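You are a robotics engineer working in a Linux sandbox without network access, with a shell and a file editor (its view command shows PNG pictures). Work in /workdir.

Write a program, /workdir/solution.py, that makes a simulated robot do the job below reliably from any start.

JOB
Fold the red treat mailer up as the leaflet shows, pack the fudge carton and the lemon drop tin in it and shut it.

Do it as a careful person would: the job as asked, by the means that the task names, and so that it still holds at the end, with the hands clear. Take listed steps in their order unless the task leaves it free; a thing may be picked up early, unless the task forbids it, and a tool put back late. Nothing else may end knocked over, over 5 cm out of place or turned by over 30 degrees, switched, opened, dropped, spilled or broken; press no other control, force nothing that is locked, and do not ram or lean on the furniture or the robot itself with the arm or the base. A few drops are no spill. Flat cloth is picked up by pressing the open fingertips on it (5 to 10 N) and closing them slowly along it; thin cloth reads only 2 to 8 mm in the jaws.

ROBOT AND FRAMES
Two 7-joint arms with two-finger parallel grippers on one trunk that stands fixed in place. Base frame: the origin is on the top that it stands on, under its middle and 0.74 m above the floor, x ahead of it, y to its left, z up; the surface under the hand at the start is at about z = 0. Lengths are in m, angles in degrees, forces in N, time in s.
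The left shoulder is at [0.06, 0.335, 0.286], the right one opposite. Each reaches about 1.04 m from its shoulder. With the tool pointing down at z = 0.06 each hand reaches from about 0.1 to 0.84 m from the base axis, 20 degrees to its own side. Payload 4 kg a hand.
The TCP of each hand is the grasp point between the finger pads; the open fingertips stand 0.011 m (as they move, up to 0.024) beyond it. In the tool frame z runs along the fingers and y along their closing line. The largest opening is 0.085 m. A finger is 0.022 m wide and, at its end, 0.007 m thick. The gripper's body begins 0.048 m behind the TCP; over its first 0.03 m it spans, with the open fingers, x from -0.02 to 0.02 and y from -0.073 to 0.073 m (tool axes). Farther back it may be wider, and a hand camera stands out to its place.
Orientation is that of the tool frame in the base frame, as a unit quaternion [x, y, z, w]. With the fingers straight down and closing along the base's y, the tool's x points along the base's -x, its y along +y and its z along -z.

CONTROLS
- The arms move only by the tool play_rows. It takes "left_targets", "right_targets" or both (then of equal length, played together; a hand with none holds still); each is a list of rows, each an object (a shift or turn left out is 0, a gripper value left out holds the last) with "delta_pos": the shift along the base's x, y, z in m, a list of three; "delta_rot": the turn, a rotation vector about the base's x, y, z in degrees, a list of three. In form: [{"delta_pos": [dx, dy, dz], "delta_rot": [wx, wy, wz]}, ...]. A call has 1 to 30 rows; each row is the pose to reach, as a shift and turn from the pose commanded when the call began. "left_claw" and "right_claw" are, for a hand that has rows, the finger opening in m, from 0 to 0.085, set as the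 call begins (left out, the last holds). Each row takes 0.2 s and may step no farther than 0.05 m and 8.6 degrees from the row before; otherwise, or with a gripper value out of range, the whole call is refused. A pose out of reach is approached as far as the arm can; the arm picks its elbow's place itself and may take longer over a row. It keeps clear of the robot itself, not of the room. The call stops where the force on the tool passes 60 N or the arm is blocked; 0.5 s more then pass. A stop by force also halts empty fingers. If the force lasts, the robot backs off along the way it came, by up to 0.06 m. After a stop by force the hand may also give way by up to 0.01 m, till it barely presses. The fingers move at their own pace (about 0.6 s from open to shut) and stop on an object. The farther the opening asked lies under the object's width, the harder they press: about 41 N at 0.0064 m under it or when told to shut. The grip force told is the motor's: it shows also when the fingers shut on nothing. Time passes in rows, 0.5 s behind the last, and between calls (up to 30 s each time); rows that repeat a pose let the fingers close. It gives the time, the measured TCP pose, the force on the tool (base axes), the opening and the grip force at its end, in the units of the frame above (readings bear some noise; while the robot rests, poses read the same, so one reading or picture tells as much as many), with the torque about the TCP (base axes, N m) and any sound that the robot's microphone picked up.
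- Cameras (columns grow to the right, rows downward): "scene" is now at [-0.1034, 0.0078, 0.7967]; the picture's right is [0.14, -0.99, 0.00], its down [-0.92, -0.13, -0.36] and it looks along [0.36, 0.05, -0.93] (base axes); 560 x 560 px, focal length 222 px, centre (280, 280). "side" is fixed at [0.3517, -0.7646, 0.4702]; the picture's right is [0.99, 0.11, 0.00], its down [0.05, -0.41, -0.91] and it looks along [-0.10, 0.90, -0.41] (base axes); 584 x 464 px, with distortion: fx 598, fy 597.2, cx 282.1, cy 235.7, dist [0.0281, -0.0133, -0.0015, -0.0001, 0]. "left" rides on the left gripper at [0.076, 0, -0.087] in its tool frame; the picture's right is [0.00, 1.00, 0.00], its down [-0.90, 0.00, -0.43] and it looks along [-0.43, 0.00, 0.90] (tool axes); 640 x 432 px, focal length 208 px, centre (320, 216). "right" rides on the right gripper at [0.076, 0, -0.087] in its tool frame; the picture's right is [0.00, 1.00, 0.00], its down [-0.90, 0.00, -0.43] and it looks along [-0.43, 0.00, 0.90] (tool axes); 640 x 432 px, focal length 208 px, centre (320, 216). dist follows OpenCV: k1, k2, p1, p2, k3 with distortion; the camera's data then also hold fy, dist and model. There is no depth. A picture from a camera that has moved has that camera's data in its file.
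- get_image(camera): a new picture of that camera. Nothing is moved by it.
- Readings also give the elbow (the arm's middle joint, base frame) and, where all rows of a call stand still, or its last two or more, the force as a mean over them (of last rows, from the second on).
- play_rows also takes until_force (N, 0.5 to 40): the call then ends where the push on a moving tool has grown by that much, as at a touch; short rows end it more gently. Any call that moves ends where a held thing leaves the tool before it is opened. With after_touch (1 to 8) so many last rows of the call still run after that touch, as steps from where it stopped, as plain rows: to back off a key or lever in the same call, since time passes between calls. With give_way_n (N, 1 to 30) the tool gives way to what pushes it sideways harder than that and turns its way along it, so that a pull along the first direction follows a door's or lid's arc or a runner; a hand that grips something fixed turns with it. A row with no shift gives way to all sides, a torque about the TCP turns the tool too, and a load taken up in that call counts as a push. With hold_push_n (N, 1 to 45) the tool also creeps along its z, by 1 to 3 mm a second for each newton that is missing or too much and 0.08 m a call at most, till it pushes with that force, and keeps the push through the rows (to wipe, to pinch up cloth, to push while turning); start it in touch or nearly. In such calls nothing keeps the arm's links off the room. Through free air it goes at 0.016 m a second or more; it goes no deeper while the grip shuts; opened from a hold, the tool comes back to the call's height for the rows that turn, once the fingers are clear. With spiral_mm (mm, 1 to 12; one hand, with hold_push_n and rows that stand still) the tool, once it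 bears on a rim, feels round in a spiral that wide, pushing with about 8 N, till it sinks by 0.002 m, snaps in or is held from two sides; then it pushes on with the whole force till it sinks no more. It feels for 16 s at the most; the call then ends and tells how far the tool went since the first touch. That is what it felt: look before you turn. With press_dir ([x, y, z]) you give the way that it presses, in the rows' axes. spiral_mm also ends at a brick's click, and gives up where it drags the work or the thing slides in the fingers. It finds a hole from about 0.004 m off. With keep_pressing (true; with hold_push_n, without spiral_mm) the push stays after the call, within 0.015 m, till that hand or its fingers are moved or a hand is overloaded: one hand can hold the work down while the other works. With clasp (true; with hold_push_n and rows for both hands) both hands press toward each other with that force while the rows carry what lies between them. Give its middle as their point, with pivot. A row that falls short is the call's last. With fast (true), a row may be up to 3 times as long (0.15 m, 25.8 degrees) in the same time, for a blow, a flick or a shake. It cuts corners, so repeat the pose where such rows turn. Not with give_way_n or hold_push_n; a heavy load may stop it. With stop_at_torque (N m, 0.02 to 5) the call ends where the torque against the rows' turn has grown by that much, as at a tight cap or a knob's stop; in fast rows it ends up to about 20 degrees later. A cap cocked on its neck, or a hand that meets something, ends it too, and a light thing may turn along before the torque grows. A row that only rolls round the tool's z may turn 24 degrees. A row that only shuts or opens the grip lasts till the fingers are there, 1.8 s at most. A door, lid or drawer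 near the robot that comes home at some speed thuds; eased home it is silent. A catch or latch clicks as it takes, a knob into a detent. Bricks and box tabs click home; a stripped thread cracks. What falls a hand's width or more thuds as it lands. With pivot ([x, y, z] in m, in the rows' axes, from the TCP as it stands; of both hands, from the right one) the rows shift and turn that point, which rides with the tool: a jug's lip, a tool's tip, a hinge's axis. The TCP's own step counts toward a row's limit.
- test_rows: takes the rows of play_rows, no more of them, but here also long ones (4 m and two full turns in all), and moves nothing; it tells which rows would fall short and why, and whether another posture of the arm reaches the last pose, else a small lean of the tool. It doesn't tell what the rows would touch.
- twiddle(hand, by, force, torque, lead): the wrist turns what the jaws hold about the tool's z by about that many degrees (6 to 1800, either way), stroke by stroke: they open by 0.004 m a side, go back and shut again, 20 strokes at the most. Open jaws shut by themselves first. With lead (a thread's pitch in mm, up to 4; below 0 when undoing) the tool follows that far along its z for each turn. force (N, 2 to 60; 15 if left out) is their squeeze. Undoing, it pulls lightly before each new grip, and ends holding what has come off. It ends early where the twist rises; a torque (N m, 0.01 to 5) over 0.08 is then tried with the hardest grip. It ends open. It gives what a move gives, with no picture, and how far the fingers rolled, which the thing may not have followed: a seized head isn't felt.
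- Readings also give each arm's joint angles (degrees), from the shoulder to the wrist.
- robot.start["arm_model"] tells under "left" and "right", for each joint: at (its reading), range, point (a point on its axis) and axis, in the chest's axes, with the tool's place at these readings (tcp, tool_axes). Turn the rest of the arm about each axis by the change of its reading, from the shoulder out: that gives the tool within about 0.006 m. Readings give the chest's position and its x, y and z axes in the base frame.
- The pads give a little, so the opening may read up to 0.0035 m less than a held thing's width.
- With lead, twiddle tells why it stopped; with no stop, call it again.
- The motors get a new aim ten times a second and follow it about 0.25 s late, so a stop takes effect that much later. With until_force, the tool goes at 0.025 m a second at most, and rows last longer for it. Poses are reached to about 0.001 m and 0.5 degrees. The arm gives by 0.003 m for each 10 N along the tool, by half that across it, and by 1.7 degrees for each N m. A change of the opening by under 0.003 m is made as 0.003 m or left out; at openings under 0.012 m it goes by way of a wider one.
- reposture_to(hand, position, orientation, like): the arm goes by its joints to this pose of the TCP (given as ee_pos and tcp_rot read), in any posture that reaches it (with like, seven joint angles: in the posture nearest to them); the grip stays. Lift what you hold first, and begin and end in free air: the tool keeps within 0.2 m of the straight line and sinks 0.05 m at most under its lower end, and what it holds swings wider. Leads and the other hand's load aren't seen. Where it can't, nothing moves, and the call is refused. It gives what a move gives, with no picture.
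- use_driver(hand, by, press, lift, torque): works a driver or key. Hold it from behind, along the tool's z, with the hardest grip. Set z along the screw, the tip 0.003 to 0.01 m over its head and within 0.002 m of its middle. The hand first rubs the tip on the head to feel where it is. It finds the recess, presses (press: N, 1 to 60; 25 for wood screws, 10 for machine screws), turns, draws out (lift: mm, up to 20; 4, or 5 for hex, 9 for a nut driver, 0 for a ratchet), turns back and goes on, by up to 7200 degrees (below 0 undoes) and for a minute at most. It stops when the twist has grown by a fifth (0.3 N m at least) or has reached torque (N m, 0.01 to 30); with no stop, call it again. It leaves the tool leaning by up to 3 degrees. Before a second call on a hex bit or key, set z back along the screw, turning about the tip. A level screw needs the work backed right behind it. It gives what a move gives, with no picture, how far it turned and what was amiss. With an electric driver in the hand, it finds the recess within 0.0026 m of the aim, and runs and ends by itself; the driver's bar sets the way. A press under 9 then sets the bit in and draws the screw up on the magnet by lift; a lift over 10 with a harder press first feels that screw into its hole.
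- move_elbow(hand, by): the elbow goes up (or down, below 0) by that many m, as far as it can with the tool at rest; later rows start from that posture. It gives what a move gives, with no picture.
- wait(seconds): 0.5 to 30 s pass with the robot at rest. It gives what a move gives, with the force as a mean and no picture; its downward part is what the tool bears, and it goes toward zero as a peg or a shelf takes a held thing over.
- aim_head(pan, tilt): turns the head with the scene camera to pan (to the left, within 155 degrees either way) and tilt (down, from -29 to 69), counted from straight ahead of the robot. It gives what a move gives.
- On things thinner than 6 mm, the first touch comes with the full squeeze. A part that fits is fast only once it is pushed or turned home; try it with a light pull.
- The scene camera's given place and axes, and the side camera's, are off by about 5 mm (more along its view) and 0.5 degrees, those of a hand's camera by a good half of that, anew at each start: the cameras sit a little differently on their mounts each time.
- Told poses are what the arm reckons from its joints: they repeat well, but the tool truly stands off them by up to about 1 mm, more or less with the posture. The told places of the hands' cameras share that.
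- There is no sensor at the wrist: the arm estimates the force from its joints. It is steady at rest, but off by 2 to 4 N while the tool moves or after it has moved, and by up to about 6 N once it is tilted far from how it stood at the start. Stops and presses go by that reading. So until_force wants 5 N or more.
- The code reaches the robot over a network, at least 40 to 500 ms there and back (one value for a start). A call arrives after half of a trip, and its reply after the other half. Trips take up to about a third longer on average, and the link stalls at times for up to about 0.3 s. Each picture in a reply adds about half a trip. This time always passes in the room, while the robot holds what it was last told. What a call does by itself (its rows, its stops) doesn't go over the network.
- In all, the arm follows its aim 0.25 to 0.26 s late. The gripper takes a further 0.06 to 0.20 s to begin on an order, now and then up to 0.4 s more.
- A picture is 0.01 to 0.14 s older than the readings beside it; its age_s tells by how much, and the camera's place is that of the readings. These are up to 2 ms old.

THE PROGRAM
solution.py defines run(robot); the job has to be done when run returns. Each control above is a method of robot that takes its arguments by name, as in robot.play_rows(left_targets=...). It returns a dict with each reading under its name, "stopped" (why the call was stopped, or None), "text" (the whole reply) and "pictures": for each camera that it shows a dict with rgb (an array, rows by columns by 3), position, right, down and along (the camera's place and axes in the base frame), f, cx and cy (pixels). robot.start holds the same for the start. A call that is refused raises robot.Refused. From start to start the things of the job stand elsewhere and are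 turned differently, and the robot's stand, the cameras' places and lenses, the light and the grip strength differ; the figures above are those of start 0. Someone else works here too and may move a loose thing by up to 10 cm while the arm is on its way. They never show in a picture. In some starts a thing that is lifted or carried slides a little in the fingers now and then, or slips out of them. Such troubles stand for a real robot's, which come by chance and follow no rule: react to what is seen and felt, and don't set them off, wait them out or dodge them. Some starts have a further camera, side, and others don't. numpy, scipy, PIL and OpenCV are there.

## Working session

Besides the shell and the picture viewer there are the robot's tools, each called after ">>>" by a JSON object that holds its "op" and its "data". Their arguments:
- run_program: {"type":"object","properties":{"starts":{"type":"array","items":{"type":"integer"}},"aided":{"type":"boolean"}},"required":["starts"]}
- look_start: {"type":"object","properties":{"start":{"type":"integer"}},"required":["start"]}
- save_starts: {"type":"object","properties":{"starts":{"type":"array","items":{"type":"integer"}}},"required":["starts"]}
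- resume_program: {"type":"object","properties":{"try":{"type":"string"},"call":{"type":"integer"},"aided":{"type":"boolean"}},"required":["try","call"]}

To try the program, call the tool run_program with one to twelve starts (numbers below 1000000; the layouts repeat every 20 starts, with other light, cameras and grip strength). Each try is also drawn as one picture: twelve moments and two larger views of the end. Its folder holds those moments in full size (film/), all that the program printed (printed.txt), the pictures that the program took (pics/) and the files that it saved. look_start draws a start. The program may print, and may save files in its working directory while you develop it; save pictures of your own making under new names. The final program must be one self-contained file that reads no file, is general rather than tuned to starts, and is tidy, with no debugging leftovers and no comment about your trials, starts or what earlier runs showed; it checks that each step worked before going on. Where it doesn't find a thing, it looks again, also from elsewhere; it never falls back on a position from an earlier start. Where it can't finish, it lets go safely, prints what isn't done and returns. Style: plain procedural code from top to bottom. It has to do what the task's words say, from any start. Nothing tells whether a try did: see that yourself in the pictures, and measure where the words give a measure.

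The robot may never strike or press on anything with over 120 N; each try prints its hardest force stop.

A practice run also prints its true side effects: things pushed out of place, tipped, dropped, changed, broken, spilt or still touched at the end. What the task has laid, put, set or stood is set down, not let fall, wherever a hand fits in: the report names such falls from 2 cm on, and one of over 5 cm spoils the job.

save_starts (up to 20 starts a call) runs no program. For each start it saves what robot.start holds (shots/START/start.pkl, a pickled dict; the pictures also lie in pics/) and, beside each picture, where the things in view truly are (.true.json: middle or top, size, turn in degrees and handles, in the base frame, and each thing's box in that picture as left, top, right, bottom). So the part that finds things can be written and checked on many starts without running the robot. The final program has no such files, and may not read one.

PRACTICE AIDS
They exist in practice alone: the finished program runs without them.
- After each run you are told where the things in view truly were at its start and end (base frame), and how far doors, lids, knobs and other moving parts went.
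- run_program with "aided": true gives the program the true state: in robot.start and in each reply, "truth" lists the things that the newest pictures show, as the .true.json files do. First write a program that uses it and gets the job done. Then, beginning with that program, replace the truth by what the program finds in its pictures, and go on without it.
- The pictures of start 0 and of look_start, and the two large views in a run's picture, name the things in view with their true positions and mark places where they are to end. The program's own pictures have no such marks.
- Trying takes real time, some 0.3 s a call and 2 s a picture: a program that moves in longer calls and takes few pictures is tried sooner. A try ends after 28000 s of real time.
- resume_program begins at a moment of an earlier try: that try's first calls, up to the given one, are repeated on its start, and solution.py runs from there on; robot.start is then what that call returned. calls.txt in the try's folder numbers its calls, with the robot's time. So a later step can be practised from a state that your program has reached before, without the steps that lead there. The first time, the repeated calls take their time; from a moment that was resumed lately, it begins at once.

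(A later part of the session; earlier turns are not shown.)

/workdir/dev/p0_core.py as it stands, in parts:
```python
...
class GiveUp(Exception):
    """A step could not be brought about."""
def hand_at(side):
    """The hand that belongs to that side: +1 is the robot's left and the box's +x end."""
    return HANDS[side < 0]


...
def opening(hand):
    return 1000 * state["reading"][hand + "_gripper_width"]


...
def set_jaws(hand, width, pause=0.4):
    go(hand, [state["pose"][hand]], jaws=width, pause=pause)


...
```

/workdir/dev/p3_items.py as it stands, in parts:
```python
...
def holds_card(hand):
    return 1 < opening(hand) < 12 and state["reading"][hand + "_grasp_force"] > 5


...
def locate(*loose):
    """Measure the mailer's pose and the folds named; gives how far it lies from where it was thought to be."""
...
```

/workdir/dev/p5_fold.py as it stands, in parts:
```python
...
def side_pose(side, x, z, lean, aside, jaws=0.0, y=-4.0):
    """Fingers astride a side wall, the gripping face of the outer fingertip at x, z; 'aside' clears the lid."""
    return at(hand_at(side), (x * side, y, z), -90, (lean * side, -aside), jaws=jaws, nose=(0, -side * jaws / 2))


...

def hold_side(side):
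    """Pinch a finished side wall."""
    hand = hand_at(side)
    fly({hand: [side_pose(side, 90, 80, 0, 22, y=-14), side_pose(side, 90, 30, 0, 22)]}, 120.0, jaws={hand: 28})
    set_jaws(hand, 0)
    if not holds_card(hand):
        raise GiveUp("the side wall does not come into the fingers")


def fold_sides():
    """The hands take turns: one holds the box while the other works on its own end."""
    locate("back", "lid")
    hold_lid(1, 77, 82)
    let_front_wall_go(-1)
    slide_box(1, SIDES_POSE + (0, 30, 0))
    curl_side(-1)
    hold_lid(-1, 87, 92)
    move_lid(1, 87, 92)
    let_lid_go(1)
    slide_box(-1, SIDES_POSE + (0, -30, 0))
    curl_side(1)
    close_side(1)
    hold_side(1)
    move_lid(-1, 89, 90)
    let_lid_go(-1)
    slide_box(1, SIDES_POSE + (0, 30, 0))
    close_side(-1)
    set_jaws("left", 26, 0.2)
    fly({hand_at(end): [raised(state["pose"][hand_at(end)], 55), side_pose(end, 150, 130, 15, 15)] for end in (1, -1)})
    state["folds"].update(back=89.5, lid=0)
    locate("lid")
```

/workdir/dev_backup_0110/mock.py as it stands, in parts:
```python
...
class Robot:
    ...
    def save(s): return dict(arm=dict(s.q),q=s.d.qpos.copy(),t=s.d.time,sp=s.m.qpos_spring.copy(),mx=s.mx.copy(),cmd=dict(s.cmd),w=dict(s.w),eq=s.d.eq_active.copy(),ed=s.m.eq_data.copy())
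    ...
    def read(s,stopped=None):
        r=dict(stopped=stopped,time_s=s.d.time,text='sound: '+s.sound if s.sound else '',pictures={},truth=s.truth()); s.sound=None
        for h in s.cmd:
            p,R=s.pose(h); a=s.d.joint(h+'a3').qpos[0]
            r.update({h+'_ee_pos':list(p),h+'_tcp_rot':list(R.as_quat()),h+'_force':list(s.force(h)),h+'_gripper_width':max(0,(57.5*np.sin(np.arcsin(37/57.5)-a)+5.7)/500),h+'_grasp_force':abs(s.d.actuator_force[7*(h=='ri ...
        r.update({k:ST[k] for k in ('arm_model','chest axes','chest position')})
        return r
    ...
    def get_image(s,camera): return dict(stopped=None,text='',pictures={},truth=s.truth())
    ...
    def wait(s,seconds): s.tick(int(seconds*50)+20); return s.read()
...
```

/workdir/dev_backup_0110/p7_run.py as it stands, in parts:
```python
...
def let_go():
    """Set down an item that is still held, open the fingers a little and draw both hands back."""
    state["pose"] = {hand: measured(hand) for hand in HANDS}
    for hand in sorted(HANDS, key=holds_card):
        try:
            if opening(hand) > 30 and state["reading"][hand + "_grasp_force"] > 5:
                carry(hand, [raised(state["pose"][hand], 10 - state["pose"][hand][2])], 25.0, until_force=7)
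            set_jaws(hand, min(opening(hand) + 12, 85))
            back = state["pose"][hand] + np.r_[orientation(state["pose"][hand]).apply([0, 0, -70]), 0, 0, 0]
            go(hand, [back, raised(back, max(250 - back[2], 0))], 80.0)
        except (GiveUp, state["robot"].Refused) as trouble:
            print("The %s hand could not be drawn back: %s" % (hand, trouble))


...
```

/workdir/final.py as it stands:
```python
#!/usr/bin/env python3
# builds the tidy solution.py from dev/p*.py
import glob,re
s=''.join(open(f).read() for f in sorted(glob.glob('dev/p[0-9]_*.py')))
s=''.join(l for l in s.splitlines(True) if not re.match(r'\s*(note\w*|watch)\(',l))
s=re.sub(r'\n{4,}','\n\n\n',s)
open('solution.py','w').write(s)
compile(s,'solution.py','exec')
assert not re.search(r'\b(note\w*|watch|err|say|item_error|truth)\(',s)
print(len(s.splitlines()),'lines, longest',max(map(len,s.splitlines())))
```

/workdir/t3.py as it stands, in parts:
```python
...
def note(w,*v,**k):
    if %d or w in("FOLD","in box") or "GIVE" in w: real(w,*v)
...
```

```bash
cd /workdir && cat > solution.py <<'E'
import numpy as np
def show(r):
    print(r["time_s"], r["stopped"], *[(h, r[h+"_gripper_width"], r[h+"_grasp_force"], r[h+"_ee_pos"], r[h+"_force"], r[h+"_torque"]) for h in ("left",)], [l for l in r["text"].split("\n") if "ound" in l])
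def run(robot):
    show(robot.start)
    for c in ("scene", "left", "right", "side"):
        try:
            r = robot.get_image(camera=c)
        except Exception as e:
            print(e); continue
    print([(t["name"], t.get("now"), t.get("centre"), t.get("yaw")) for t in r.get("truth") or []])
    show(robot.wait(seconds=1))
E
for r in 115 116; do awk 'NR>1{printf "%s:%.1f ", $1, $2-p} {p=$2}' runs/077_start$r/calls.txt | tr ' ' '\n' | sed -n 228,275p | tr '\n' ' '; echo; done; awk 'NR>1{printf "%s:%.1f ", $1, $2-p} {p=$2}' runs/077_start119/calls.txt | tr ' ' '\n' | sed -n 228,275p | tr '\n' ' '
```

```text
229:0.2 230:0.2 231:4.1 232:1.7 233:2.0 234:0.9 235:1.6 236:1.5 237:1.2 238:0.1 239:0.2 240:0.2 241:1.5 242:3.9 243:1.2 244:0.2 245:0.2 246:0.2 247:1.3 248:1.7 249:3.6 250:1.3 251:6.1 252:2.4 253:0.2 254:0.2 255:0.2 256:0.3 257:0.2 258:0.2 259:2.3 260:1.8 261:1.3 262:1.3 263:1.4 264:0.8 265:1.3 266:0.9 267:1.4 268:1.7 269:0.8 270:1.6 271:1.3 272:1.3 273:1.5 274:1.4 275:1.3 276:1.3 
229:0.2 230:2.1 231:1.8 232:1.3 233:1.3 234:1.3 235:1.3 236:1.3 237:1.4 238:1.3 239:1.3 240:1.4 241:1.3 242:1.3 243:2.2 244:1.1 245:0.8 246:1.4 247:1.2 248:1.3 249:1.2 250:1.4 251:1.3 252:0.8 253:0.7 254:1.4 255:1.6 256:0.8 257:1.6 258:1.7 259:1.2 260:0.1 261:0.1 262:0.2 263:4.0 264:1.8 265:1.3 266:1.3 267:1.3 268:1.2 269:1.3 270:1.4 271:1.3 272:1.3 273:1.4 274:1.3 275:1.3 276:1.3 
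229:0.8 230:0.6 231:0.7 232:0.6 233:0.7 234:2.5 235:2.1 236:1.7 237:1.6 238:1.7 239:1.7 240:1.7 241:1.7 242:1.8 243:1.6 244:1.8 245:1.7 246:1.2 247:1.8 248:6.3 249:1.5 250:1.6 251:1.6 252:1.7 253:1.5 254:1.1 255:1.4 256:1.8 257:1.1 258:1.2 259:6.4 260:1.5 261:3.0 262:3.8 263:1.8 264:2.5 
```

>>> {"op": "resume_program", "data": {"try": "077_start119", "call": 257, "aided": true}}

```text
start 119: the program ran to its end; ended at 513 s after 5 calls; force stops 0; side effects: treat box lid is still touched; treat box left dust is still touched; treat box right inner is still touched; treat box right side is still touched; treat box right roll is still touched; picture: runs/079_start119/film.png
truly, at the start (base frame, m): red treat mailer middle [0.181, 0.139, 0.002], turned -87.0 degrees; fudge carton middle [0.376, -0.255, 0.009], turned -32.0 degrees; red treat mailer inside top [0.185, 0.139, 0.003], turned -87.0 degrees; lemon drop tin middle [0.5, 0.014, 0.009], turned -55.0 degrees; red treat mailer tuck flap middle [0.415, 0.153, 0.002], turned to -0.0 degrees (shut 90.0, open 0.0); red treat mailer left lid wing middle [0.334, 0.251, 0.002], turned to 0.0 degrees (shut 90.0, open 0.0); red treat mailer lid middle [0.34, 0.148, 0.002], turned to -0.0 degrees (shut 90.0, open 0.0); red treat mailer right lid wing middle [0.346, 0.045, 0.002], turned to 0.0 degrees (shut 90.0, open 0.0); mailer leaflet middle [0.685, 0.237, 0.133], turned -93.0 degrees; red treat mailer back wall middle [0.261, 0.144, 0.002], turned to -0.0 degrees (shut 90.0, open 0.0); red treat mailer left back ear middle [0.253, 0.256, 0.002], turned to 0.0 degrees (shut 90.0, open 0.0); red treat mailer right back ear middle [0.266, 0.031, 0.002], turned to 0.0 degrees (shut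 90.0, open 0.0); red treat mailer right inner wall middle [0.192, -0.047, 0.002], turned to -0.0 degrees (shut 90.0, open 0.0); red treat mailer right wall top middle [0.19, -0.016, 0.002], turned to -0.0 degrees (shut 90.0, open 0.0); red treat mailer right outer wall middle [0.188, 0.017, 0.002], turned to -0.0 degrees (shut 90.0, open 0.0); red treat mailer left outer wall middle [0.174, 0.261, 0.002], turned to -0.0 degrees (shut 90.0, open 0.0)
truly, at the end (base frame, m): red treat mailer middle [0.416, -0.034, 0.002], turned 89.0 degrees; fudge carton middle [0.438, -0.32, 0.009], turned 0.0 degrees; lemon drop tin middle [0.334, -0.32, 0.009], turned -90.0 degrees; red treat mailer right wall top middle [0.418, 0.055, 0.059], turned to 93.8 degrees (shut 90.0, open 0.0); red treat mailer right outer wall middle [0.419, 0.059, 0.031], turned to 90.4 degrees (shut 90.0, open 0.0); red treat mailer right inner wall middle [0.418, 0.053, 0.031], turned to 86.6 degrees (shut 90.0, open 0.0); red treat mailer right front ear middle [0.448, 0.055, 0.03], turned to 90.1 degrees (shut 90.0, open 0.0); red treat mailer left lid wing middle [0.363, -0.136, 0.11], turned to 1.2 degrees (shut 90.0, open 0.0); red treat mailer right lid wing middle [0.368, 0.07, 0.11], turned to -0.3 degrees (shut 90.0, open 0.0); red treat mailer left inner wall middle [0.414, -0.143, 0.072], turned to 30.3 degrees (shut 90.0, open 0.0); red treat mailer lid middle [0.365, -0.033, 0.109], turned to 2.8 degrees (shut 90.0, open 0.0); red treat mailer tuck flap middle [0.381, -0.033, 0.181], turned to 30.7 degrees (shut 90.0, open 0.0); red treat mailer front wall middle [0.469, -0.035, 0.03], turned to 88.4 degrees (shut 90.0, open 0.0); red treat mailer back wall middle [0.364, -0.033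, 0.031], turned to 89.0 degrees (shut 90.0, open 0.0); red treat mailer left wall top middle [0.413, -0.164, 0.049], turned to 56.0 degrees (shut 90.0, open 0.0); red treat mailer left back ear middle [0.385, -0.125, 0.03], turned to 85.2 degrees (shut 90.0, open 0.0)
truly, parts that move: red treat mailer tuck flap turns from 90 (shut) to 0 (open) degrees: -0 at the start, -0.5 to 108.6 on the way, 30.7 at the end; red treat mailer left lid wing turns from 90 (shut) to 0 (open) degrees: 0 at the start, -0.1 to 1.2 on the way, 1.2 at the end; red treat mailer lid turns from 90 (shut) to 0 (open) degrees: -0 at the start, -0 to 7.1 on the way, 2.8 at the end; red treat mailer right lid wing turns from 90 (shut) to 0 (open) degrees: 0 at the start, -0.3 to 0.5 on the way, -0.3 at the end; red treat mailer back wall turns from 90 (shut) to 0 (open) degrees: -0 at the start, -0 to 140.4 on the way, 89 at the end; red treat mailer left back ear turns from 90 (shut) to 0 (open) degrees: 0 at the start, -8.7 to 146.1 on the way, 85.2 at the end; red treat mailer right back ear turns from 90 (shut) to 0 (open) degrees: 0 at the start, -8.7 to 147.9 on the way, 90.1 at the end; red treat mailer right inner wall turns from 90 (shut) to 0 (open) degrees: -0 at the start, -0 to 110.3 on the way, 86.6 at the end
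507.7 None ('left', 0.0355, 14.0, [0.4258, 0.0608, 0.0536], [-3.4, 10.6, 13.2], [0.16, -0.43, 0.12]) []
[('red treat mailer', None, [0.416, -0.034, 0.002], 89.0), ('fudge carton', None, [0.438, -0.32, 0.009], 0.0), ('lemon drop tin', None, [0.334, -0.32, 0.009], -90.0), ('red treat mailer right wall top', 93.8, [0.418, 0.056, 0.059], None), ('red treat mailer right outer wall', 90.4, [0.418, 0.059, 0.031], None), ('red treat mailer right inner wall', 86.6, [0.418, 0.053, 0.031], None), ('red treat mailer right front ear', 90.1, [0.448, 0.055, 0.03], None), ('red treat mailer left lid wing', 1.1, [0.363, -0.136, 0.11], None), ('red treat mailer right lid wing', -0.3, [0.368, 0.07, 0.11], None), ('red treat mailer left inner wall', 30.3, [0.414, -0.143, 0.072], None), ('red treat mailer lid', 2.8, [0.365, -0.033, 0.109], None), ('red treat mailer tuck flap', 30.7, [0.381, -0.033, 0.181], None), ('red treat mailer front wall', 88.4, [0.469, -0.035, 0.03], None), ('red treat mailer back wall', 89.0, [0.364, -0.033, 0.031], None), ('red treat mailer left wall top', 56.0, [0.413, -0.164, 0.049], None), ('red treat mailer left back ear', 85.2, [0.385, -0.125, 0.03], None)]
512.4 None ('left', 0.0352, 13.3, [0.426, 0.0606, 0.0535], [-2.8, 10.2, 12.3], [0.15, -0.4, 0.13]) []
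```

```bash
cd /workdir && ls runs/079_start119/pics; python3 -c "
from PIL import Image
import glob
fs=sorted(glob.glob('runs/079_start119/pics/*.png'))
ims=[Image.open(f) for f in fs if 'left' in f or 'side' in f or 'right' in f][-3:]
W=sum(i.width for i in ims); H=max(i.height for i in ims)
o=Image.new('RGB',(W,H)); x=0
for i in ims: o.paste(i,(x,0)); x+=i.width
o.save('v.png')"
```

```text
302_scene.json
302_scene.png
303_left.json
303_left.png
304_right.json
304_right.png
305_side.json
305_side.png
```

View /workdir/v.png

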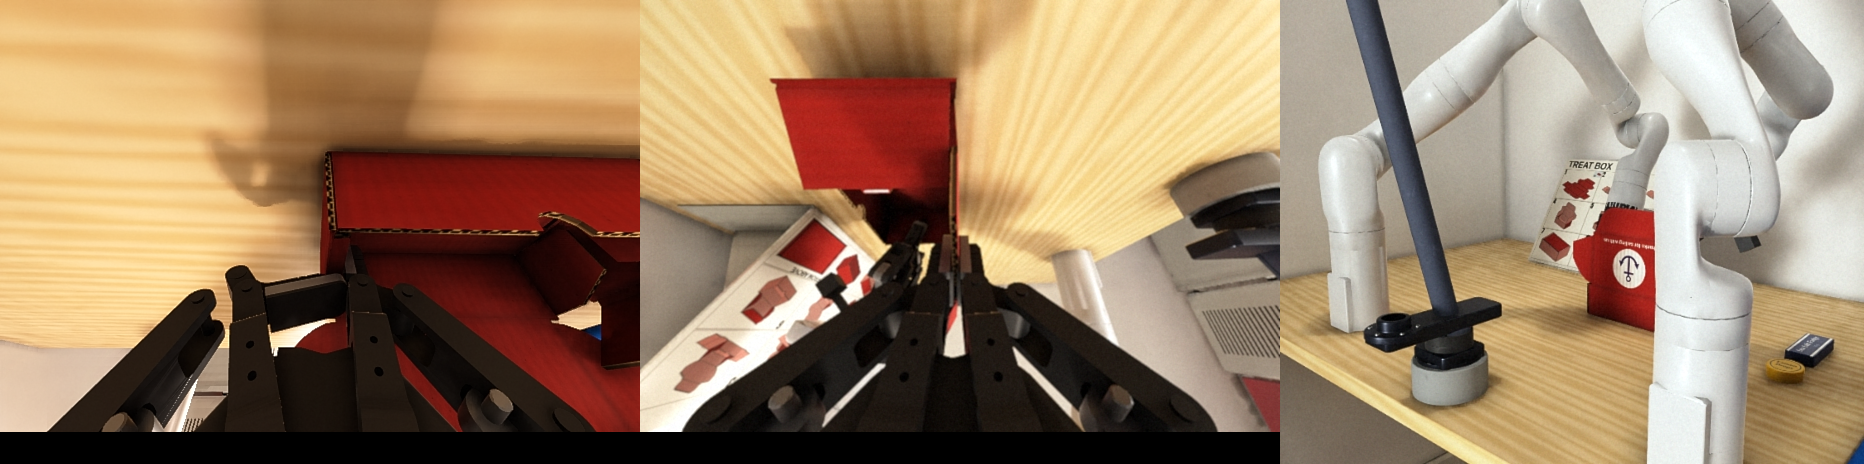

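```bash
cd /workdir && python3 - <<'E'
import re
p='dev/p5_fold.py'; s=open(p).read()
old=s[s.index('def hold_side(side):'):s.index('def fold_sides():')]
new='''def hold_side(side):
    """Pinch a finished side wall."""
    hand = hand_at(side)
    for attempt in range(3):
        set_jaws(hand, 36, 0.2)
        go(hand, [side_pose(side, 90, 80, 0, 22, y=-14), side_pose(side, 90, 30, 0, 22)], 120.0)
        set_jaws(hand, 0)
        note("side gripped", opening(hand), err(hand))
        if holds_card(hand):
            return
        set_jaws(hand, 50)
        fly({hand: [side_pose(side, 90, 90, 0, 22, y=-14)]}, 120.0)
        locate()
    raise GiveUp("the side wall does not come into the fingers")


'''
open(p,'w').write(s.replace(old,new))
p='dev/p7_run.py'; s=open(p).read()
s=s.replace('''state["reading"][hand + "_grasp_force"] > 5:''','''state["reading"][hand + "_grasp_force"] > 18:''')
open(p,'w').write(s)
E
python3 final.py && cp solution.py final_v2.py && cat t3.py | head -30
```

```text
1412 lines, longest 120
from t import *
k=int(sys.argv[1]);L=layout(k);L['curl']=False
R=stage('''
ELB[0]=1;ONLY[0]="%s"
real=note
def note(w,*v,**k):
    if %d or w in("FOLD","in box") or "GIVE" in w: real(w,*v)
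for hand in HANDS: set_elbow(hand,275,lookout(hand,0))
find_items(WIDTHS)
side=1 if %d in (2,4,18) else -1
if %d==18: state["shift"]=np.array([30.,60,0])
park_items(side);place_blank()
fold_front_wall();fold_back_wall();turn_box();fold_all_ears();fold_sides();pack_items(side);fold_wings(side);shut_lid(side);real("END")'''%("^(fw|bw|lid|tf)$",len(sys.argv)>2,k,k),**L)
```

>>> {"op": "run_program", "data": {"starts": [200,201,203,204,205,206,208,209,210,213]}}

```text
start 200: the program ran to its end; ended at 633 s after 389 calls; force stops 0; side effects: none; picture: runs/080_start200/film.png
truly, at the start (base frame, m): red treat mailer middle [0.297, 0.115, 0.002], turned -28.0 degrees; fudge carton middle [0.249, -0.233, 0.009], turned -180.0 degrees; red treat mailer inside top [0.299, 0.119, 0.003], turned -28.0 degrees; lemon drop tin middle [0.233, -0.081, 0.009], turned 96.0 degrees; red treat mailer lid middle [0.371, 0.257, 0.002], turned to -0.0 degrees (shut 90.0, open 0.0); red treat mailer right lid wing middle [0.463, 0.209, 0.002], turned to 0.0 degrees (shut 90.0, open 0.0); red treat mailer back wall middle [0.335, 0.187, 0.002], turned to -0.0 degrees (shut 90.0, open 0.0); red treat mailer tuck flap middle [0.406, 0.323, 0.002], turned to -0.0 degrees (shut 90.0, open 0.0); red treat mailer right back ear middle [0.433, 0.133, 0.002], turned to 0.0 degrees (shut 90.0, open 0.0); red treat mailer right inner wall middle [0.462, 0.029, 0.002], turned to -0.0 degrees (shut 90.0, open 0.0); red treat mailer right front ear middle [0.36, -0.007, 0.002], turned to -0.0 degrees (shut 90.0, open 0.0); red treat mailer left lid wing middle [0.28, 0.305, 0.002], turned to 0.0 degrees (shut 90.0, open 0.0); red treat mailer right wall top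 middle [0.434, 0.043, 0.002], turned to -0.0 degrees (shut 90.0, open 0.0); red treat mailer left back ear middle [0.234, 0.238, 0.002], turned to 0.0 degrees (shut 90.0, open 0.0); red treat mailer right outer wall middle [0.405, 0.058, 0.002], turned to -0.0 degrees (shut 90.0, open 0.0); mailer leaflet middle [0.681, 0.2, 0.133], turned -91.0 degrees
truly, at the end (base frame, m): red treat mailer middle [0.395, -0.017, 0.002], turned -180.0 degrees; fudge carton middle [0.423, -0.028, 0.012], turned 179.0 degrees; lemon drop tin middle [0.343, -0.01, 0.012], turned 42.0 degrees; red treat mailer right wall top middle [0.305, -0.017, 0.059], turned to 91.0 degrees (shut 90.0, open 0.0); red treat mailer back wall middle [0.395, -0.067, 0.031], turned to 91.2 degrees (shut 90.0, open 0.0); red treat mailer lid middle [0.395, -0.017, 0.057], turned to 91.5 degrees (shut 90.0, open 0.0); red treat mailer right lid wing middle [0.314, -0.018, 0.036], turned to 91.0 degrees (shut 90.0, open 0.0); red treat mailer front wall middle [0.395, 0.035, 0.03], turned to 89.2 degrees (shut 90.0, open 0.0); red treat mailer right inner wall middle [0.309, -0.017, 0.031], turned to 88.2 degrees (shut 90.0, open 0.0); red treat mailer tuck flap middle [0.395, 0.032, 0.029], turned to 88.1 degrees (shut 90.0, open 0.0); red treat mailer right outer wall middle [0.302, -0.017, 0.031], turned to 89.5 degrees (shut 90.0, open 0.0); red treat mailer left wall top middle [0.486, -0.016, 0.06], turned to 90.8 degrees (shut 90.0, open 0.0); red treat mailer left back ear middle [0.486, -0.045, 0.029], turned to 89.4 degrees (shut 90.0, open 0.0); red treat mailer left lid wing middle [0.478, -0.017, 0.036], turned to 88.9 degrees (shut 90.0, open 0.0); red treat mailer left inner wall middle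 [0.482, -0.016, 0.031], turned to 88.5 degrees (shut 90.0, open 0.0); red treat mailer left outer wall middle [0.489, -0.016, 0.031], turned to 89.5 degrees (shut 90.0, open 0.0)
truly, parts that move: red treat mailer lid turns from 90 (shut) to 0 (open) degrees: -0 at the start, -20.8 to 91.5 on the way, 91.5 at the end; red treat mailer right lid wing turns from 90 (shut) to 0 (open) degrees: 0 at the start, -0.7 to 161.1 on the way, 91 at the end; red treat mailer back wall turns from 90 (shut) to 0 (open) degrees: -0 at the start, -0 to 140 on the way, 91.2 at the end; red treat mailer tuck flap turns from 90 (shut) to 0 (open) degrees: -0 at the start, -0 to 114.4 on the way, 88.1 at the end; red treat mailer right back ear turns from 90 (shut) to 0 (open) degrees: 0 at the start, -8 to 147.9 on the way, 89.4 at the end; red treat mailer right inner wall turns from 90 (shut) to 0 (open) degrees: -0 at the start, -0 to 104 on the way, 88.2 at the end; red treat mailer right front ear turns from 90 (shut) to 0 (open) degrees: -0 at the start, -27.9 to 161 on the way, 89.4 at the end; red treat mailer left lid wing turns from 90 (shut) to 0 (open) degrees: 0 at the start, -0.3 to 154.7 on the way, 88.9 at the end
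The mailer is folded, packed and shut.

start 201: the program ran to its end; ended at 613 s after 397 calls; force stops 0; side effects: none; picture: runs/080_start201/film.png
truly, at the start (base frame, m): red treat mailer middle [0.201, -0.024, 0.002], turned -136.0 degrees; fudge carton middle [0.197, -0.305, 0.009], turned -114.0 degrees; red treat mailer inside top [0.204, -0.027, 0.003], turned -136.0 degrees; lemon drop tin middle [0.383, -0.338, 0.009], turned -173.0 degrees; red treat mailer left lid wing middle [0.387, -0.068, 0.002], turned to 0.0 degrees (shut 90.0, open 0.0); red treat mailer left back ear middle [0.337, -0.003, 0.002], turned to 0.0 degrees (shut 90.0, open 0.0); red treat mailer lid middle [0.312, -0.139, 0.002], turned to -0.0 degrees (shut 90.0, open 0.0); red treat mailer back wall middle [0.257, -0.082, 0.002], turned to -0.0 degrees (shut 90.0, open 0.0); red treat mailer left outer wall middle [0.29, 0.061, 0.002], turned to -0.0 degrees (shut 90.0, open 0.0); red treat mailer tuck flap middle [0.364, -0.193, 0.002], turned to -0.0 degrees (shut 90.0, open 0.0); red treat mailer left wall top middle [0.313, 0.083, 0.002], turned to -0.0 degrees (shut 90.0, open 0.0); red treat mailer left inner wall middle [0.335, 0.105, 0.002], turned to -0.0 degrees (shut 90.0, open 0.0); mailer leaflet middle [0.623, -0.082, 0.133], turned -84.0 degrees; red treat mailer right lid wing middle [0.238, -0.211, 0.002], turned to 0.0 degrees (shut 90.0, open 0.0); red treat mailer left front ear middle [0.227, 0.111, 0.002], turned to -0.0 degrees (shut 90.0, open 0.0); red treat mailer right back ear middle [0.176, -0.159, 0.002], turned to 0.0 degrees (shut 90.0, open 0.0)
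truly, at the end (base frame, m): red treat mailer middle [0.395, -0.013, 0.002], turned -179.0 degrees; fudge carton middle [0.423, -0.029, 0.012], turned -180.0 degrees; red treat mailer inside top [0.395, -0.017, 0.003], turned -179.0 degrees; lemon drop tin middle [0.345, -0.012, 0.012], turned -171.0 degrees; red treat mailer right wall top middle [0.305, -0.014, 0.059], turned to 91.5 degrees (shut 90.0, open 0.0); red treat mailer back wall middle [0.396, -0.064, 0.031], turned to 91.2 degrees (shut 90.0, open 0.0); red treat mailer lid middle [0.395, -0.013, 0.057], turned to 91.5 degrees (shut 90.0, open 0.0); red treat mailer right back ear middle [0.305, -0.042, 0.029], turned to 89.4 degrees (shut 90.0, open 0.0); red treat mailer right lid wing middle [0.313, -0.015, 0.036], turned to 90.2 degrees (shut 90.0, open 0.0); red treat mailer front wall middle [0.394, 0.039, 0.03], turned to 89.3 degrees (shut 90.0, open 0.0); red treat mailer tuck flap middle [0.394, 0.036, 0.029], turned to 88.0 degrees (shut 90.0, open 0.0); red treat mailer right inner wall middle [0.309, -0.014, 0.031], turned to 87.8 degrees (shut 90.0, open 0.0); red treat mailer right outer wall middle [0.301, -0.014, 0.031], turned to 89.5 degrees (shut 90.0, open 0.0); red treat mailer left wall top middle [0.485, -0.012, 0.059], turned to 92.4 degrees (shut 90.0, open 0.0); red treat mailer left back ear middle [0.485, -0.04, 0.029], turned to 89.5 degrees (shut 90.0, open 0.0); red treat mailer left lid wing middle [0.477, -0.013, 0.036], turned to 89.7 degrees (shut 90.0, open 0.0)
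truly, parts that move: red treat mailer left lid wing turns from 90 (shut) to 0 (open) degrees: 0 at the start, -0.4 to 159.4 on the way, 89.7 at the end; red treat mailer left back ear turns from 90 (shut) to 0 (open) degrees: 0 at the start, -7.7 to 147.3 on the way, 89.5 at the end; red treat mailer lid turns from 90 (shut) to 0 (open) degrees: -0 at the start, -18.8 to 91.5 on the way, 91.5 at the end; red treat mailer back wall turns from 90 (shut) to 0 (open) degrees: -0 at the start, -0 to 139.9 on the way, 91.2 at the end; red treat mailer left outer wall turns from 90 (shut) to 0 (open) degrees: -0 at the start, -0 to 90.5 on the way, 89.5 at the end; red treat mailer tuck flap turns from 90 (shut) to 0 (open) degrees: -0 at the start, -0 to 117.2 on the way, 88 at the end; red treat mailer left wall top turns from 90 (shut) to 0 (open) degrees: -0 at the start, -0 to 98.9 on the way, 92.4 at the end; red treat mailer left inner wall turns from 90 (shut) to 0 (open) degrees: -0 at the start, -0 to 109.9 on the way, 86.9 at the end
The mailer is folded, packed and shut.

start 203: the program ran to its end; ended at 701 s after 391 calls; force stops 0; side effects: none; picture: runs/080_start203/film.png
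truly, at the start (base frame, m): red treat mailer middle [0.322, 0.154, 0.002], turned 83.0 degrees; fudge carton middle [0.222, -0.066, 0.009], turned -23.0 degrees; red treat mailer inside top [0.318, 0.154, 0.003], turned 83.0 degrees; lemon drop tin middle [0.216, -0.198, 0.009], turned 118.0 degrees; red treat mailer right front ear middle [0.415, 0.255, 0.002], turned to -0.0 degrees (shut 90.0, open 0.0); red treat mailer front wall middle [0.402, 0.143, 0.002], turned to 0.0 degrees (shut 90.0, open 0.0); red treat mailer right outer wall middle [0.338, 0.275, 0.002], turned to -0.0 degrees (shut 90.0, open 0.0); red treat mailer right wall top middle [0.342, 0.307, 0.002], turned to -0.0 degrees (shut 90.0, open 0.0); red treat mailer right inner wall middle [0.346, 0.338, 0.002], turned to -0.0 degrees (shut 90.0, open 0.0); mailer leaflet middle [0.658, 0.115, 0.133], turned -82.0 degrees; red treat mailer right back ear middle [0.258, 0.275, 0.002], turned to 0.0 degrees (shut 90.0, open 0.0); red treat mailer left front ear middle [0.387, 0.032, 0.002], turned to -0.0 degrees (shut 90.0, open 0.0); red treat mailer back wall middle [0.242, 0.164, 0.002], turned to -0.0 degrees (shut 90.0, open 0.0); red treat mailer left outer wall middle [0.307, 0.032, 0.002], turned to -0.0 degrees (shut 90.0, open 0.0); red treat mailer left inner wall middle [0.299, -0.031, 0.002], turned to -0.0 degrees (shut 90.0, open 0.0); red treat mailer left wall top middle [0.303, 0.0, 0.002], turned to -0.0 degrees (shut 90.0, open 0.0)
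truly, at the end (base frame, m): red treat mailer middle [0.395, -0.012, 0.002], turned 180.0 degrees; fudge carton middle [0.425, -0.027, 0.012], turned 0.0 degrees; red treat mailer inside top [0.395, -0.016, 0.003], turned 180.0 degrees; lemon drop tin middle [0.343, -0.013, 0.012], turned 80.0 degrees; red treat mailer right wall top middle [0.305, -0.011, 0.06], turned to 91.0 degrees (shut 90.0, open 0.0); red treat mailer back wall middle [0.395, -0.063, 0.031], turned to 91.2 degrees (shut 90.0, open 0.0); red treat mailer lid middle [0.395, -0.012, 0.057], turned to 91.5 degrees (shut 90.0, open 0.0); red treat mailer right back ear middle [0.305, -0.04, 0.029], turned to 89.4 degrees (shut 90.0, open 0.0); red treat mailer front wall middle [0.395, 0.04, 0.03], turned to 89.3 degrees (shut 90.0, open 0.0); red treat mailer right lid wing middle [0.313, -0.013, 0.036], turned to 90.2 degrees (shut 90.0, open 0.0); red treat mailer tuck flap middle [0.395, 0.037, 0.029], turned to 88.1 degrees (shut 90.0, open 0.0); red treat mailer right front ear middle [0.305, 0.018, 0.029], turned to 89.4 degrees (shut 90.0, open 0.0); red treat mailer right inner wall middle [0.309, -0.011, 0.031], turned to 88.3 degrees (shut 90.0, open 0.0); red treat mailer right outer wall middle [0.302, -0.011, 0.031], turned to 89.5 degrees (shut 90.0, open 0.0); red treat mailer left wall top middle [0.485, -0.012, 0.059], turned to 92.5 degrees (shut 90.0, open 0.0); red treat mailer left back ear middle [0.485, -0.041, 0.029], turned to 89.5 degrees (shut 90.0, open 0.0)
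truly, parts that move: red treat mailer right front ear turns from 90 (shut) to 0 (open) degrees: -0 at the start, -27.5 to 160.3 on the way, 89.4 at the end; red treat mailer front wall turns from 90 (shut) to 0 (open) degrees: 0 at the start, 0 to 146.2 on the way, 89.3 at the end; red treat mailer right outer wall turns from 90 (shut) to 0 (open) degrees: -0 at the start, -0.3 to 90.5 on the way, 89.5 at the end; red treat mailer right wall top turns from 90 (shut) to 0 (open) degrees: -0 at the start, -0.9 to 98.7 on the way, 91 at the end; red treat mailer right inner wall turns from 90 (shut) to 0 (open) degrees: -0 at the start, -0 to 110 on the way, 88.3 at the end; red treat mailer right back ear turns from 90 (shut) to 0 (open) degrees: 0 at the start, -7.2 to 145.1 on the way, 89.4 at the end; red treat mailer left front ear turns from 90 (shut) to 0 (open) degrees: -0 at the start, -27.5 to 160.1 on the way, 89.4 at the end; red treat mailer back wall turns from 90 (shut) to 0 (open) degrees: -0 at the start, -0 to 139.6 on the way, 91.2 at the end
The mailer is folded, packed and shut.

start 204: the program ran to its end; ended at 610 s after 394 calls; force stops 0; side effects: none; picture: runs/080_start204/film.png
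truly, at the start (base frame, m): red treat mailer middle [0.285, -0.172, 0.002], turned 70.0 degrees; fudge carton middle [0.381, 0.161, 0.009], turned 78.0 degrees; red treat mailer inside top [0.281, -0.171, 0.003], turned 70.0 degrees; lemon drop tin middle [0.249, 0.097, 0.009], turned -16.0 degrees; red treat mailer right inner wall middle [0.349, 0.003, 0.002], turned to -0.0 degrees (shut 90.0, open 0.0); red treat mailer right wall top middle [0.339, -0.027, 0.002], turned to -0.0 degrees (shut 90.0, open 0.0); red treat mailer right outer wall middle [0.327, -0.057, 0.002], turned to -0.0 degrees (shut 90.0, open 0.0); red treat mailer right front ear middle [0.398, -0.094, 0.002], turned to -0.0 degrees (shut 90.0, open 0.0); red treat mailer left front ear middle [0.321, -0.305, 0.002], turned to -0.0 degrees (shut 90.0, open 0.0); red treat mailer front wall middle [0.36, -0.2, 0.002], turned to 0.0 degrees (shut 90.0, open 0.0); red treat mailer right back ear middle [0.25, -0.039, 0.002], turned to 0.0 degrees (shut 90.0, open 0.0); red treat mailer left outer wall middle [0.243, -0.287, 0.002], turned to -0.0 degrees (shut 90.0, open 0.0); red treat mailer left wall top middle [0.232, -0.317, 0.002], turned to -0.0 degrees (shut 90.0, open 0.0); red treat mailer left inner wall middle [0.221, -0.347, 0.002], turned to -0.0 degrees (shut 90.0, open 0.0); red treat mailer left back ear middle [0.172, -0.25, 0.002], turned to 0.0 degrees (shut 90.0, open 0.0); red treat mailer back wall middle [0.209, -0.144, 0.002], turned to -0.0 degrees (shut 90.0, open 0.0)
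truly, at the end (base frame, m): red treat mailer middle [0.394, 0.014, 0.002], turned -1.0 degrees; fudge carton middle [0.42, 0.026, 0.012], turned -180.0 degrees; red treat mailer inside top [0.394, 0.018, 0.003], turned -1.0 degrees; lemon drop tin middle [0.344, 0.011, 0.012], turned 33.0 degrees; red treat mailer left wall top middle [0.304, 0.015, 0.059], turned to 92.4 degrees (shut 90.0, open 0.0); red treat mailer back wall middle [0.395, 0.065, 0.031], turned to 91.2 degrees (shut 90.0, open 0.0); red treat mailer lid middle [0.394, 0.015, 0.057], turned to 91.5 degrees (shut 90.0, open 0.0); red treat mailer left back ear middle [0.305, 0.044, 0.029], turned to 89.5 degrees (shut 90.0, open 0.0); red treat mailer left lid wing middle [0.313, 0.016, 0.036], turned to 90.5 degrees (shut 90.0, open 0.0); red treat mailer front wall middle [0.394, -0.037, 0.03], turned to 89.3 degrees (shut 90.0, open 0.0); red treat mailer tuck flap middle [0.394, -0.034, 0.029], turned to 88.1 degrees (shut 90.0, open 0.0); red treat mailer left inner wall middle [0.308, 0.015, 0.031], turned to 86.9 degrees (shut 90.0, open 0.0); red treat mailer left outer wall middle [0.301, 0.015, 0.031], turned to 89.5 degrees (shut 90.0, open 0.0); red treat mailer left front ear middle [0.304, -0.014, 0.029], turned to 89.4 degrees (shut 90.0, open 0.0); red treat mailer right wall top middle [0.485, 0.013, 0.059], turned to 92.0 degrees (shut 90.0, open 0.0); red treat mailer right back ear middle [0.485, 0.042, 0.029], turned to 89.4 degrees (shut 90.0, open 0.0)
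truly, parts that move: red treat mailer right inner wall turns from 90 (shut) to 0 (open) degrees: -0 at the start, -0 to 99 on the way, 87.3 at the end; red treat mailer right wall top turns from 90 (shut) to 0 (open) degrees: -0 at the start, -1 to 99.1 on the way, 92 at the end; red treat mailer right outer wall turns from 90 (shut) to 0 (open) degrees: -0 at the start, -0.1 to 90.5 on the way, 89.5 at the end; red treat mailer right front ear turns from 90 (shut) to 0 (open) degrees: -0 at the start, -27.9 to 161.5 on the way, 89.4 at the end; red treat mailer left front ear turns from 90 (shut) to 0 (open) degrees: -0 at the start, -27.9 to 162.1 on the way, 89.4 at the end; red treat mailer front wall turns from 90 (shut) to 0 (open) degrees: 0 at the start, 0 to 146.6 on the way, 89.3 at the end; red treat mailer right back ear turns from 90 (shut) to 0 (open) degrees: 0 at the start, -7.4 to 145 on the way, 89.4 at the end; red treat mailer left outer wall turns from 90 (shut) to 0 (open) degrees: -0 at the start, -0 to 90.5 on the way, 89.5 at the end
The mailer is folded, packed and shut.

start 205: the program ran to its end; ended at 627 s after 392 calls; force stops 0; side effects: none; picture: runs/080_start205/film.png
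truly, at the start (base frame, m): red treat mailer middle [0.249, 0.139, 0.002], turned -96.0 degrees; fudge carton middle [0.251, -0.114, 0.009], turned -162.0 degrees; red treat mailer inside top [0.253, 0.138, 0.003], turned -96.0 degrees; lemon drop tin middle [0.362, -0.204, 0.009], turned 10.0 degrees; red treat mailer left lid wing middle [0.418, 0.225, 0.002], turned to 0.0 degrees (shut 90.0, open 0.0); red treat mailer left back ear middle [0.339, 0.243, 0.002], turned to 0.0 degrees (shut 90.0, open 0.0); mailer leaflet middle [0.699, 0.212, 0.133], turned -91.0 degrees; red treat mailer lid middle [0.407, 0.123, 0.002], turned to -0.0 degrees (shut 90.0, open 0.0); red treat mailer tuck flap middle [0.482, 0.115, 0.002], turned to -0.0 degrees (shut 90.0, open 0.0); red treat mailer right lid wing middle [0.397, 0.02, 0.002], turned to 0.0 degrees (shut 90.0, open 0.0); red treat mailer right back ear middle [0.316, 0.019, 0.002], turned to 0.0 degrees (shut 90.0, open 0.0); red treat mailer left inner wall middle [0.268, 0.324, 0.002], turned to -0.0 degrees (shut 90.0, open 0.0); red treat mailer left wall top middle [0.264, 0.293, 0.002], turned to -0.0 degrees (shut 90.0, open 0.0); red treat mailer left outer wall middle [0.261, 0.261, 0.002], turned to -0.0 degrees (shut 90.0, open 0.0); red treat mailer right inner wall middle [0.23, -0.047, 0.002], turned to -0.0 degrees (shut 90.0, open 0.0); red treat mailer back wall middle [0.329, 0.131, 0.002], turned to -0.0 degrees (shut 90.0, open 0.0)
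truly, at the end (base frame, m): red treat mailer middle [0.394, -0.013, 0.002], turned -180.0 degrees; fudge carton middle [0.422, -0.026, 0.012], turned 179.0 degrees; red treat mailer inside top [0.394, -0.017, 0.003], turned -180.0 degrees; lemon drop tin middle [0.346, -0.016, 0.012], turned -10.0 degrees; red treat mailer right wall top middle [0.304, -0.014, 0.059], turned to 91.4 degrees (shut 90.0, open 0.0); red treat mailer back wall middle [0.395, -0.064, 0.031], turned to 91.2 degrees (shut 90.0, open 0.0); red treat mailer lid middle [0.394, -0.013, 0.057], turned to 91.5 degrees (shut 90.0, open 0.0); red treat mailer right back ear middle [0.304, -0.042, 0.029], turned to 89.4 degrees (shut 90.0, open 0.0); red treat mailer right lid wing middle [0.313, -0.015, 0.036], turned to 91.3 degrees (shut 90.0, open 0.0); red treat mailer front wall middle [0.394, 0.039, 0.03], turned to 89.3 degrees (shut 90.0, open 0.0); red treat mailer tuck flap middle [0.394, 0.036, 0.029], turned to 88.0 degrees (shut 90.0, open 0.0); red treat mailer right inner wall middle [0.308, -0.014, 0.031], turned to 87.9 degrees (shut 90.0, open 0.0); red treat mailer right outer wall middle [0.301, -0.014, 0.031], turned to 89.5 degrees (shut 90.0, open 0.0); red treat mailer right front ear middle [0.304, 0.016, 0.029], turned to 89.4 degrees (shut 90.0, open 0.0); red treat mailer left wall top middle [0.484, -0.012, 0.059], turned to 92.6 degrees (shut 90.0, open 0.0); red treat mailer left back ear middle [0.484, -0.041, 0.029], turned to 89.5 degrees (shut 90.0, open 0.0)
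truly, parts that move: red treat mailer left lid wing turns from 90 (shut) to 0 (open) degrees: 0 at the start, 0 to 160.2 on the way, 90.6 at the end; red treat mailer left back ear turns from 90 (shut) to 0 (open) degrees: 0 at the start, -6.7 to 147.9 on the way, 89.5 at the end; red treat mailer lid turns from 90 (shut) to 0 (open) degrees: -0 at the start, -17.5 to 91.5 on the way, 91.5 at the end; red treat mailer tuck flap turns from 90 (shut) to 0 (open) degrees: -0 at the start, -2.2 to 116.1 on the way, 88 at the end; red treat mailer right lid wing turns from 90 (shut) to 0 (open) degrees: 0 at the start, -0.7 to 161.1 on the way, 91.3 at the end; red treat mailer right back ear turns from 90 (shut) to 0 (open) degrees: 0 at the start, -6.7 to 147.1 on the way, 89.4 at the end; red treat mailer left inner wall turns from 90 (shut) to 0 (open) degrees: -0 at the start, -0 to 110.1 on the way, 86.7 at the end; red treat mailer left wall top turns from 90 (shut) to 0 (open) degrees: -0 at the start, -0 to 98.8 on the way, 92.6 at the end
The mailer is folded, packed and shut.

start 206: the program ran to its end; ended at 637 s after 389 calls; force stops 0; side effects: none; picture: runs/080_start206/film.png
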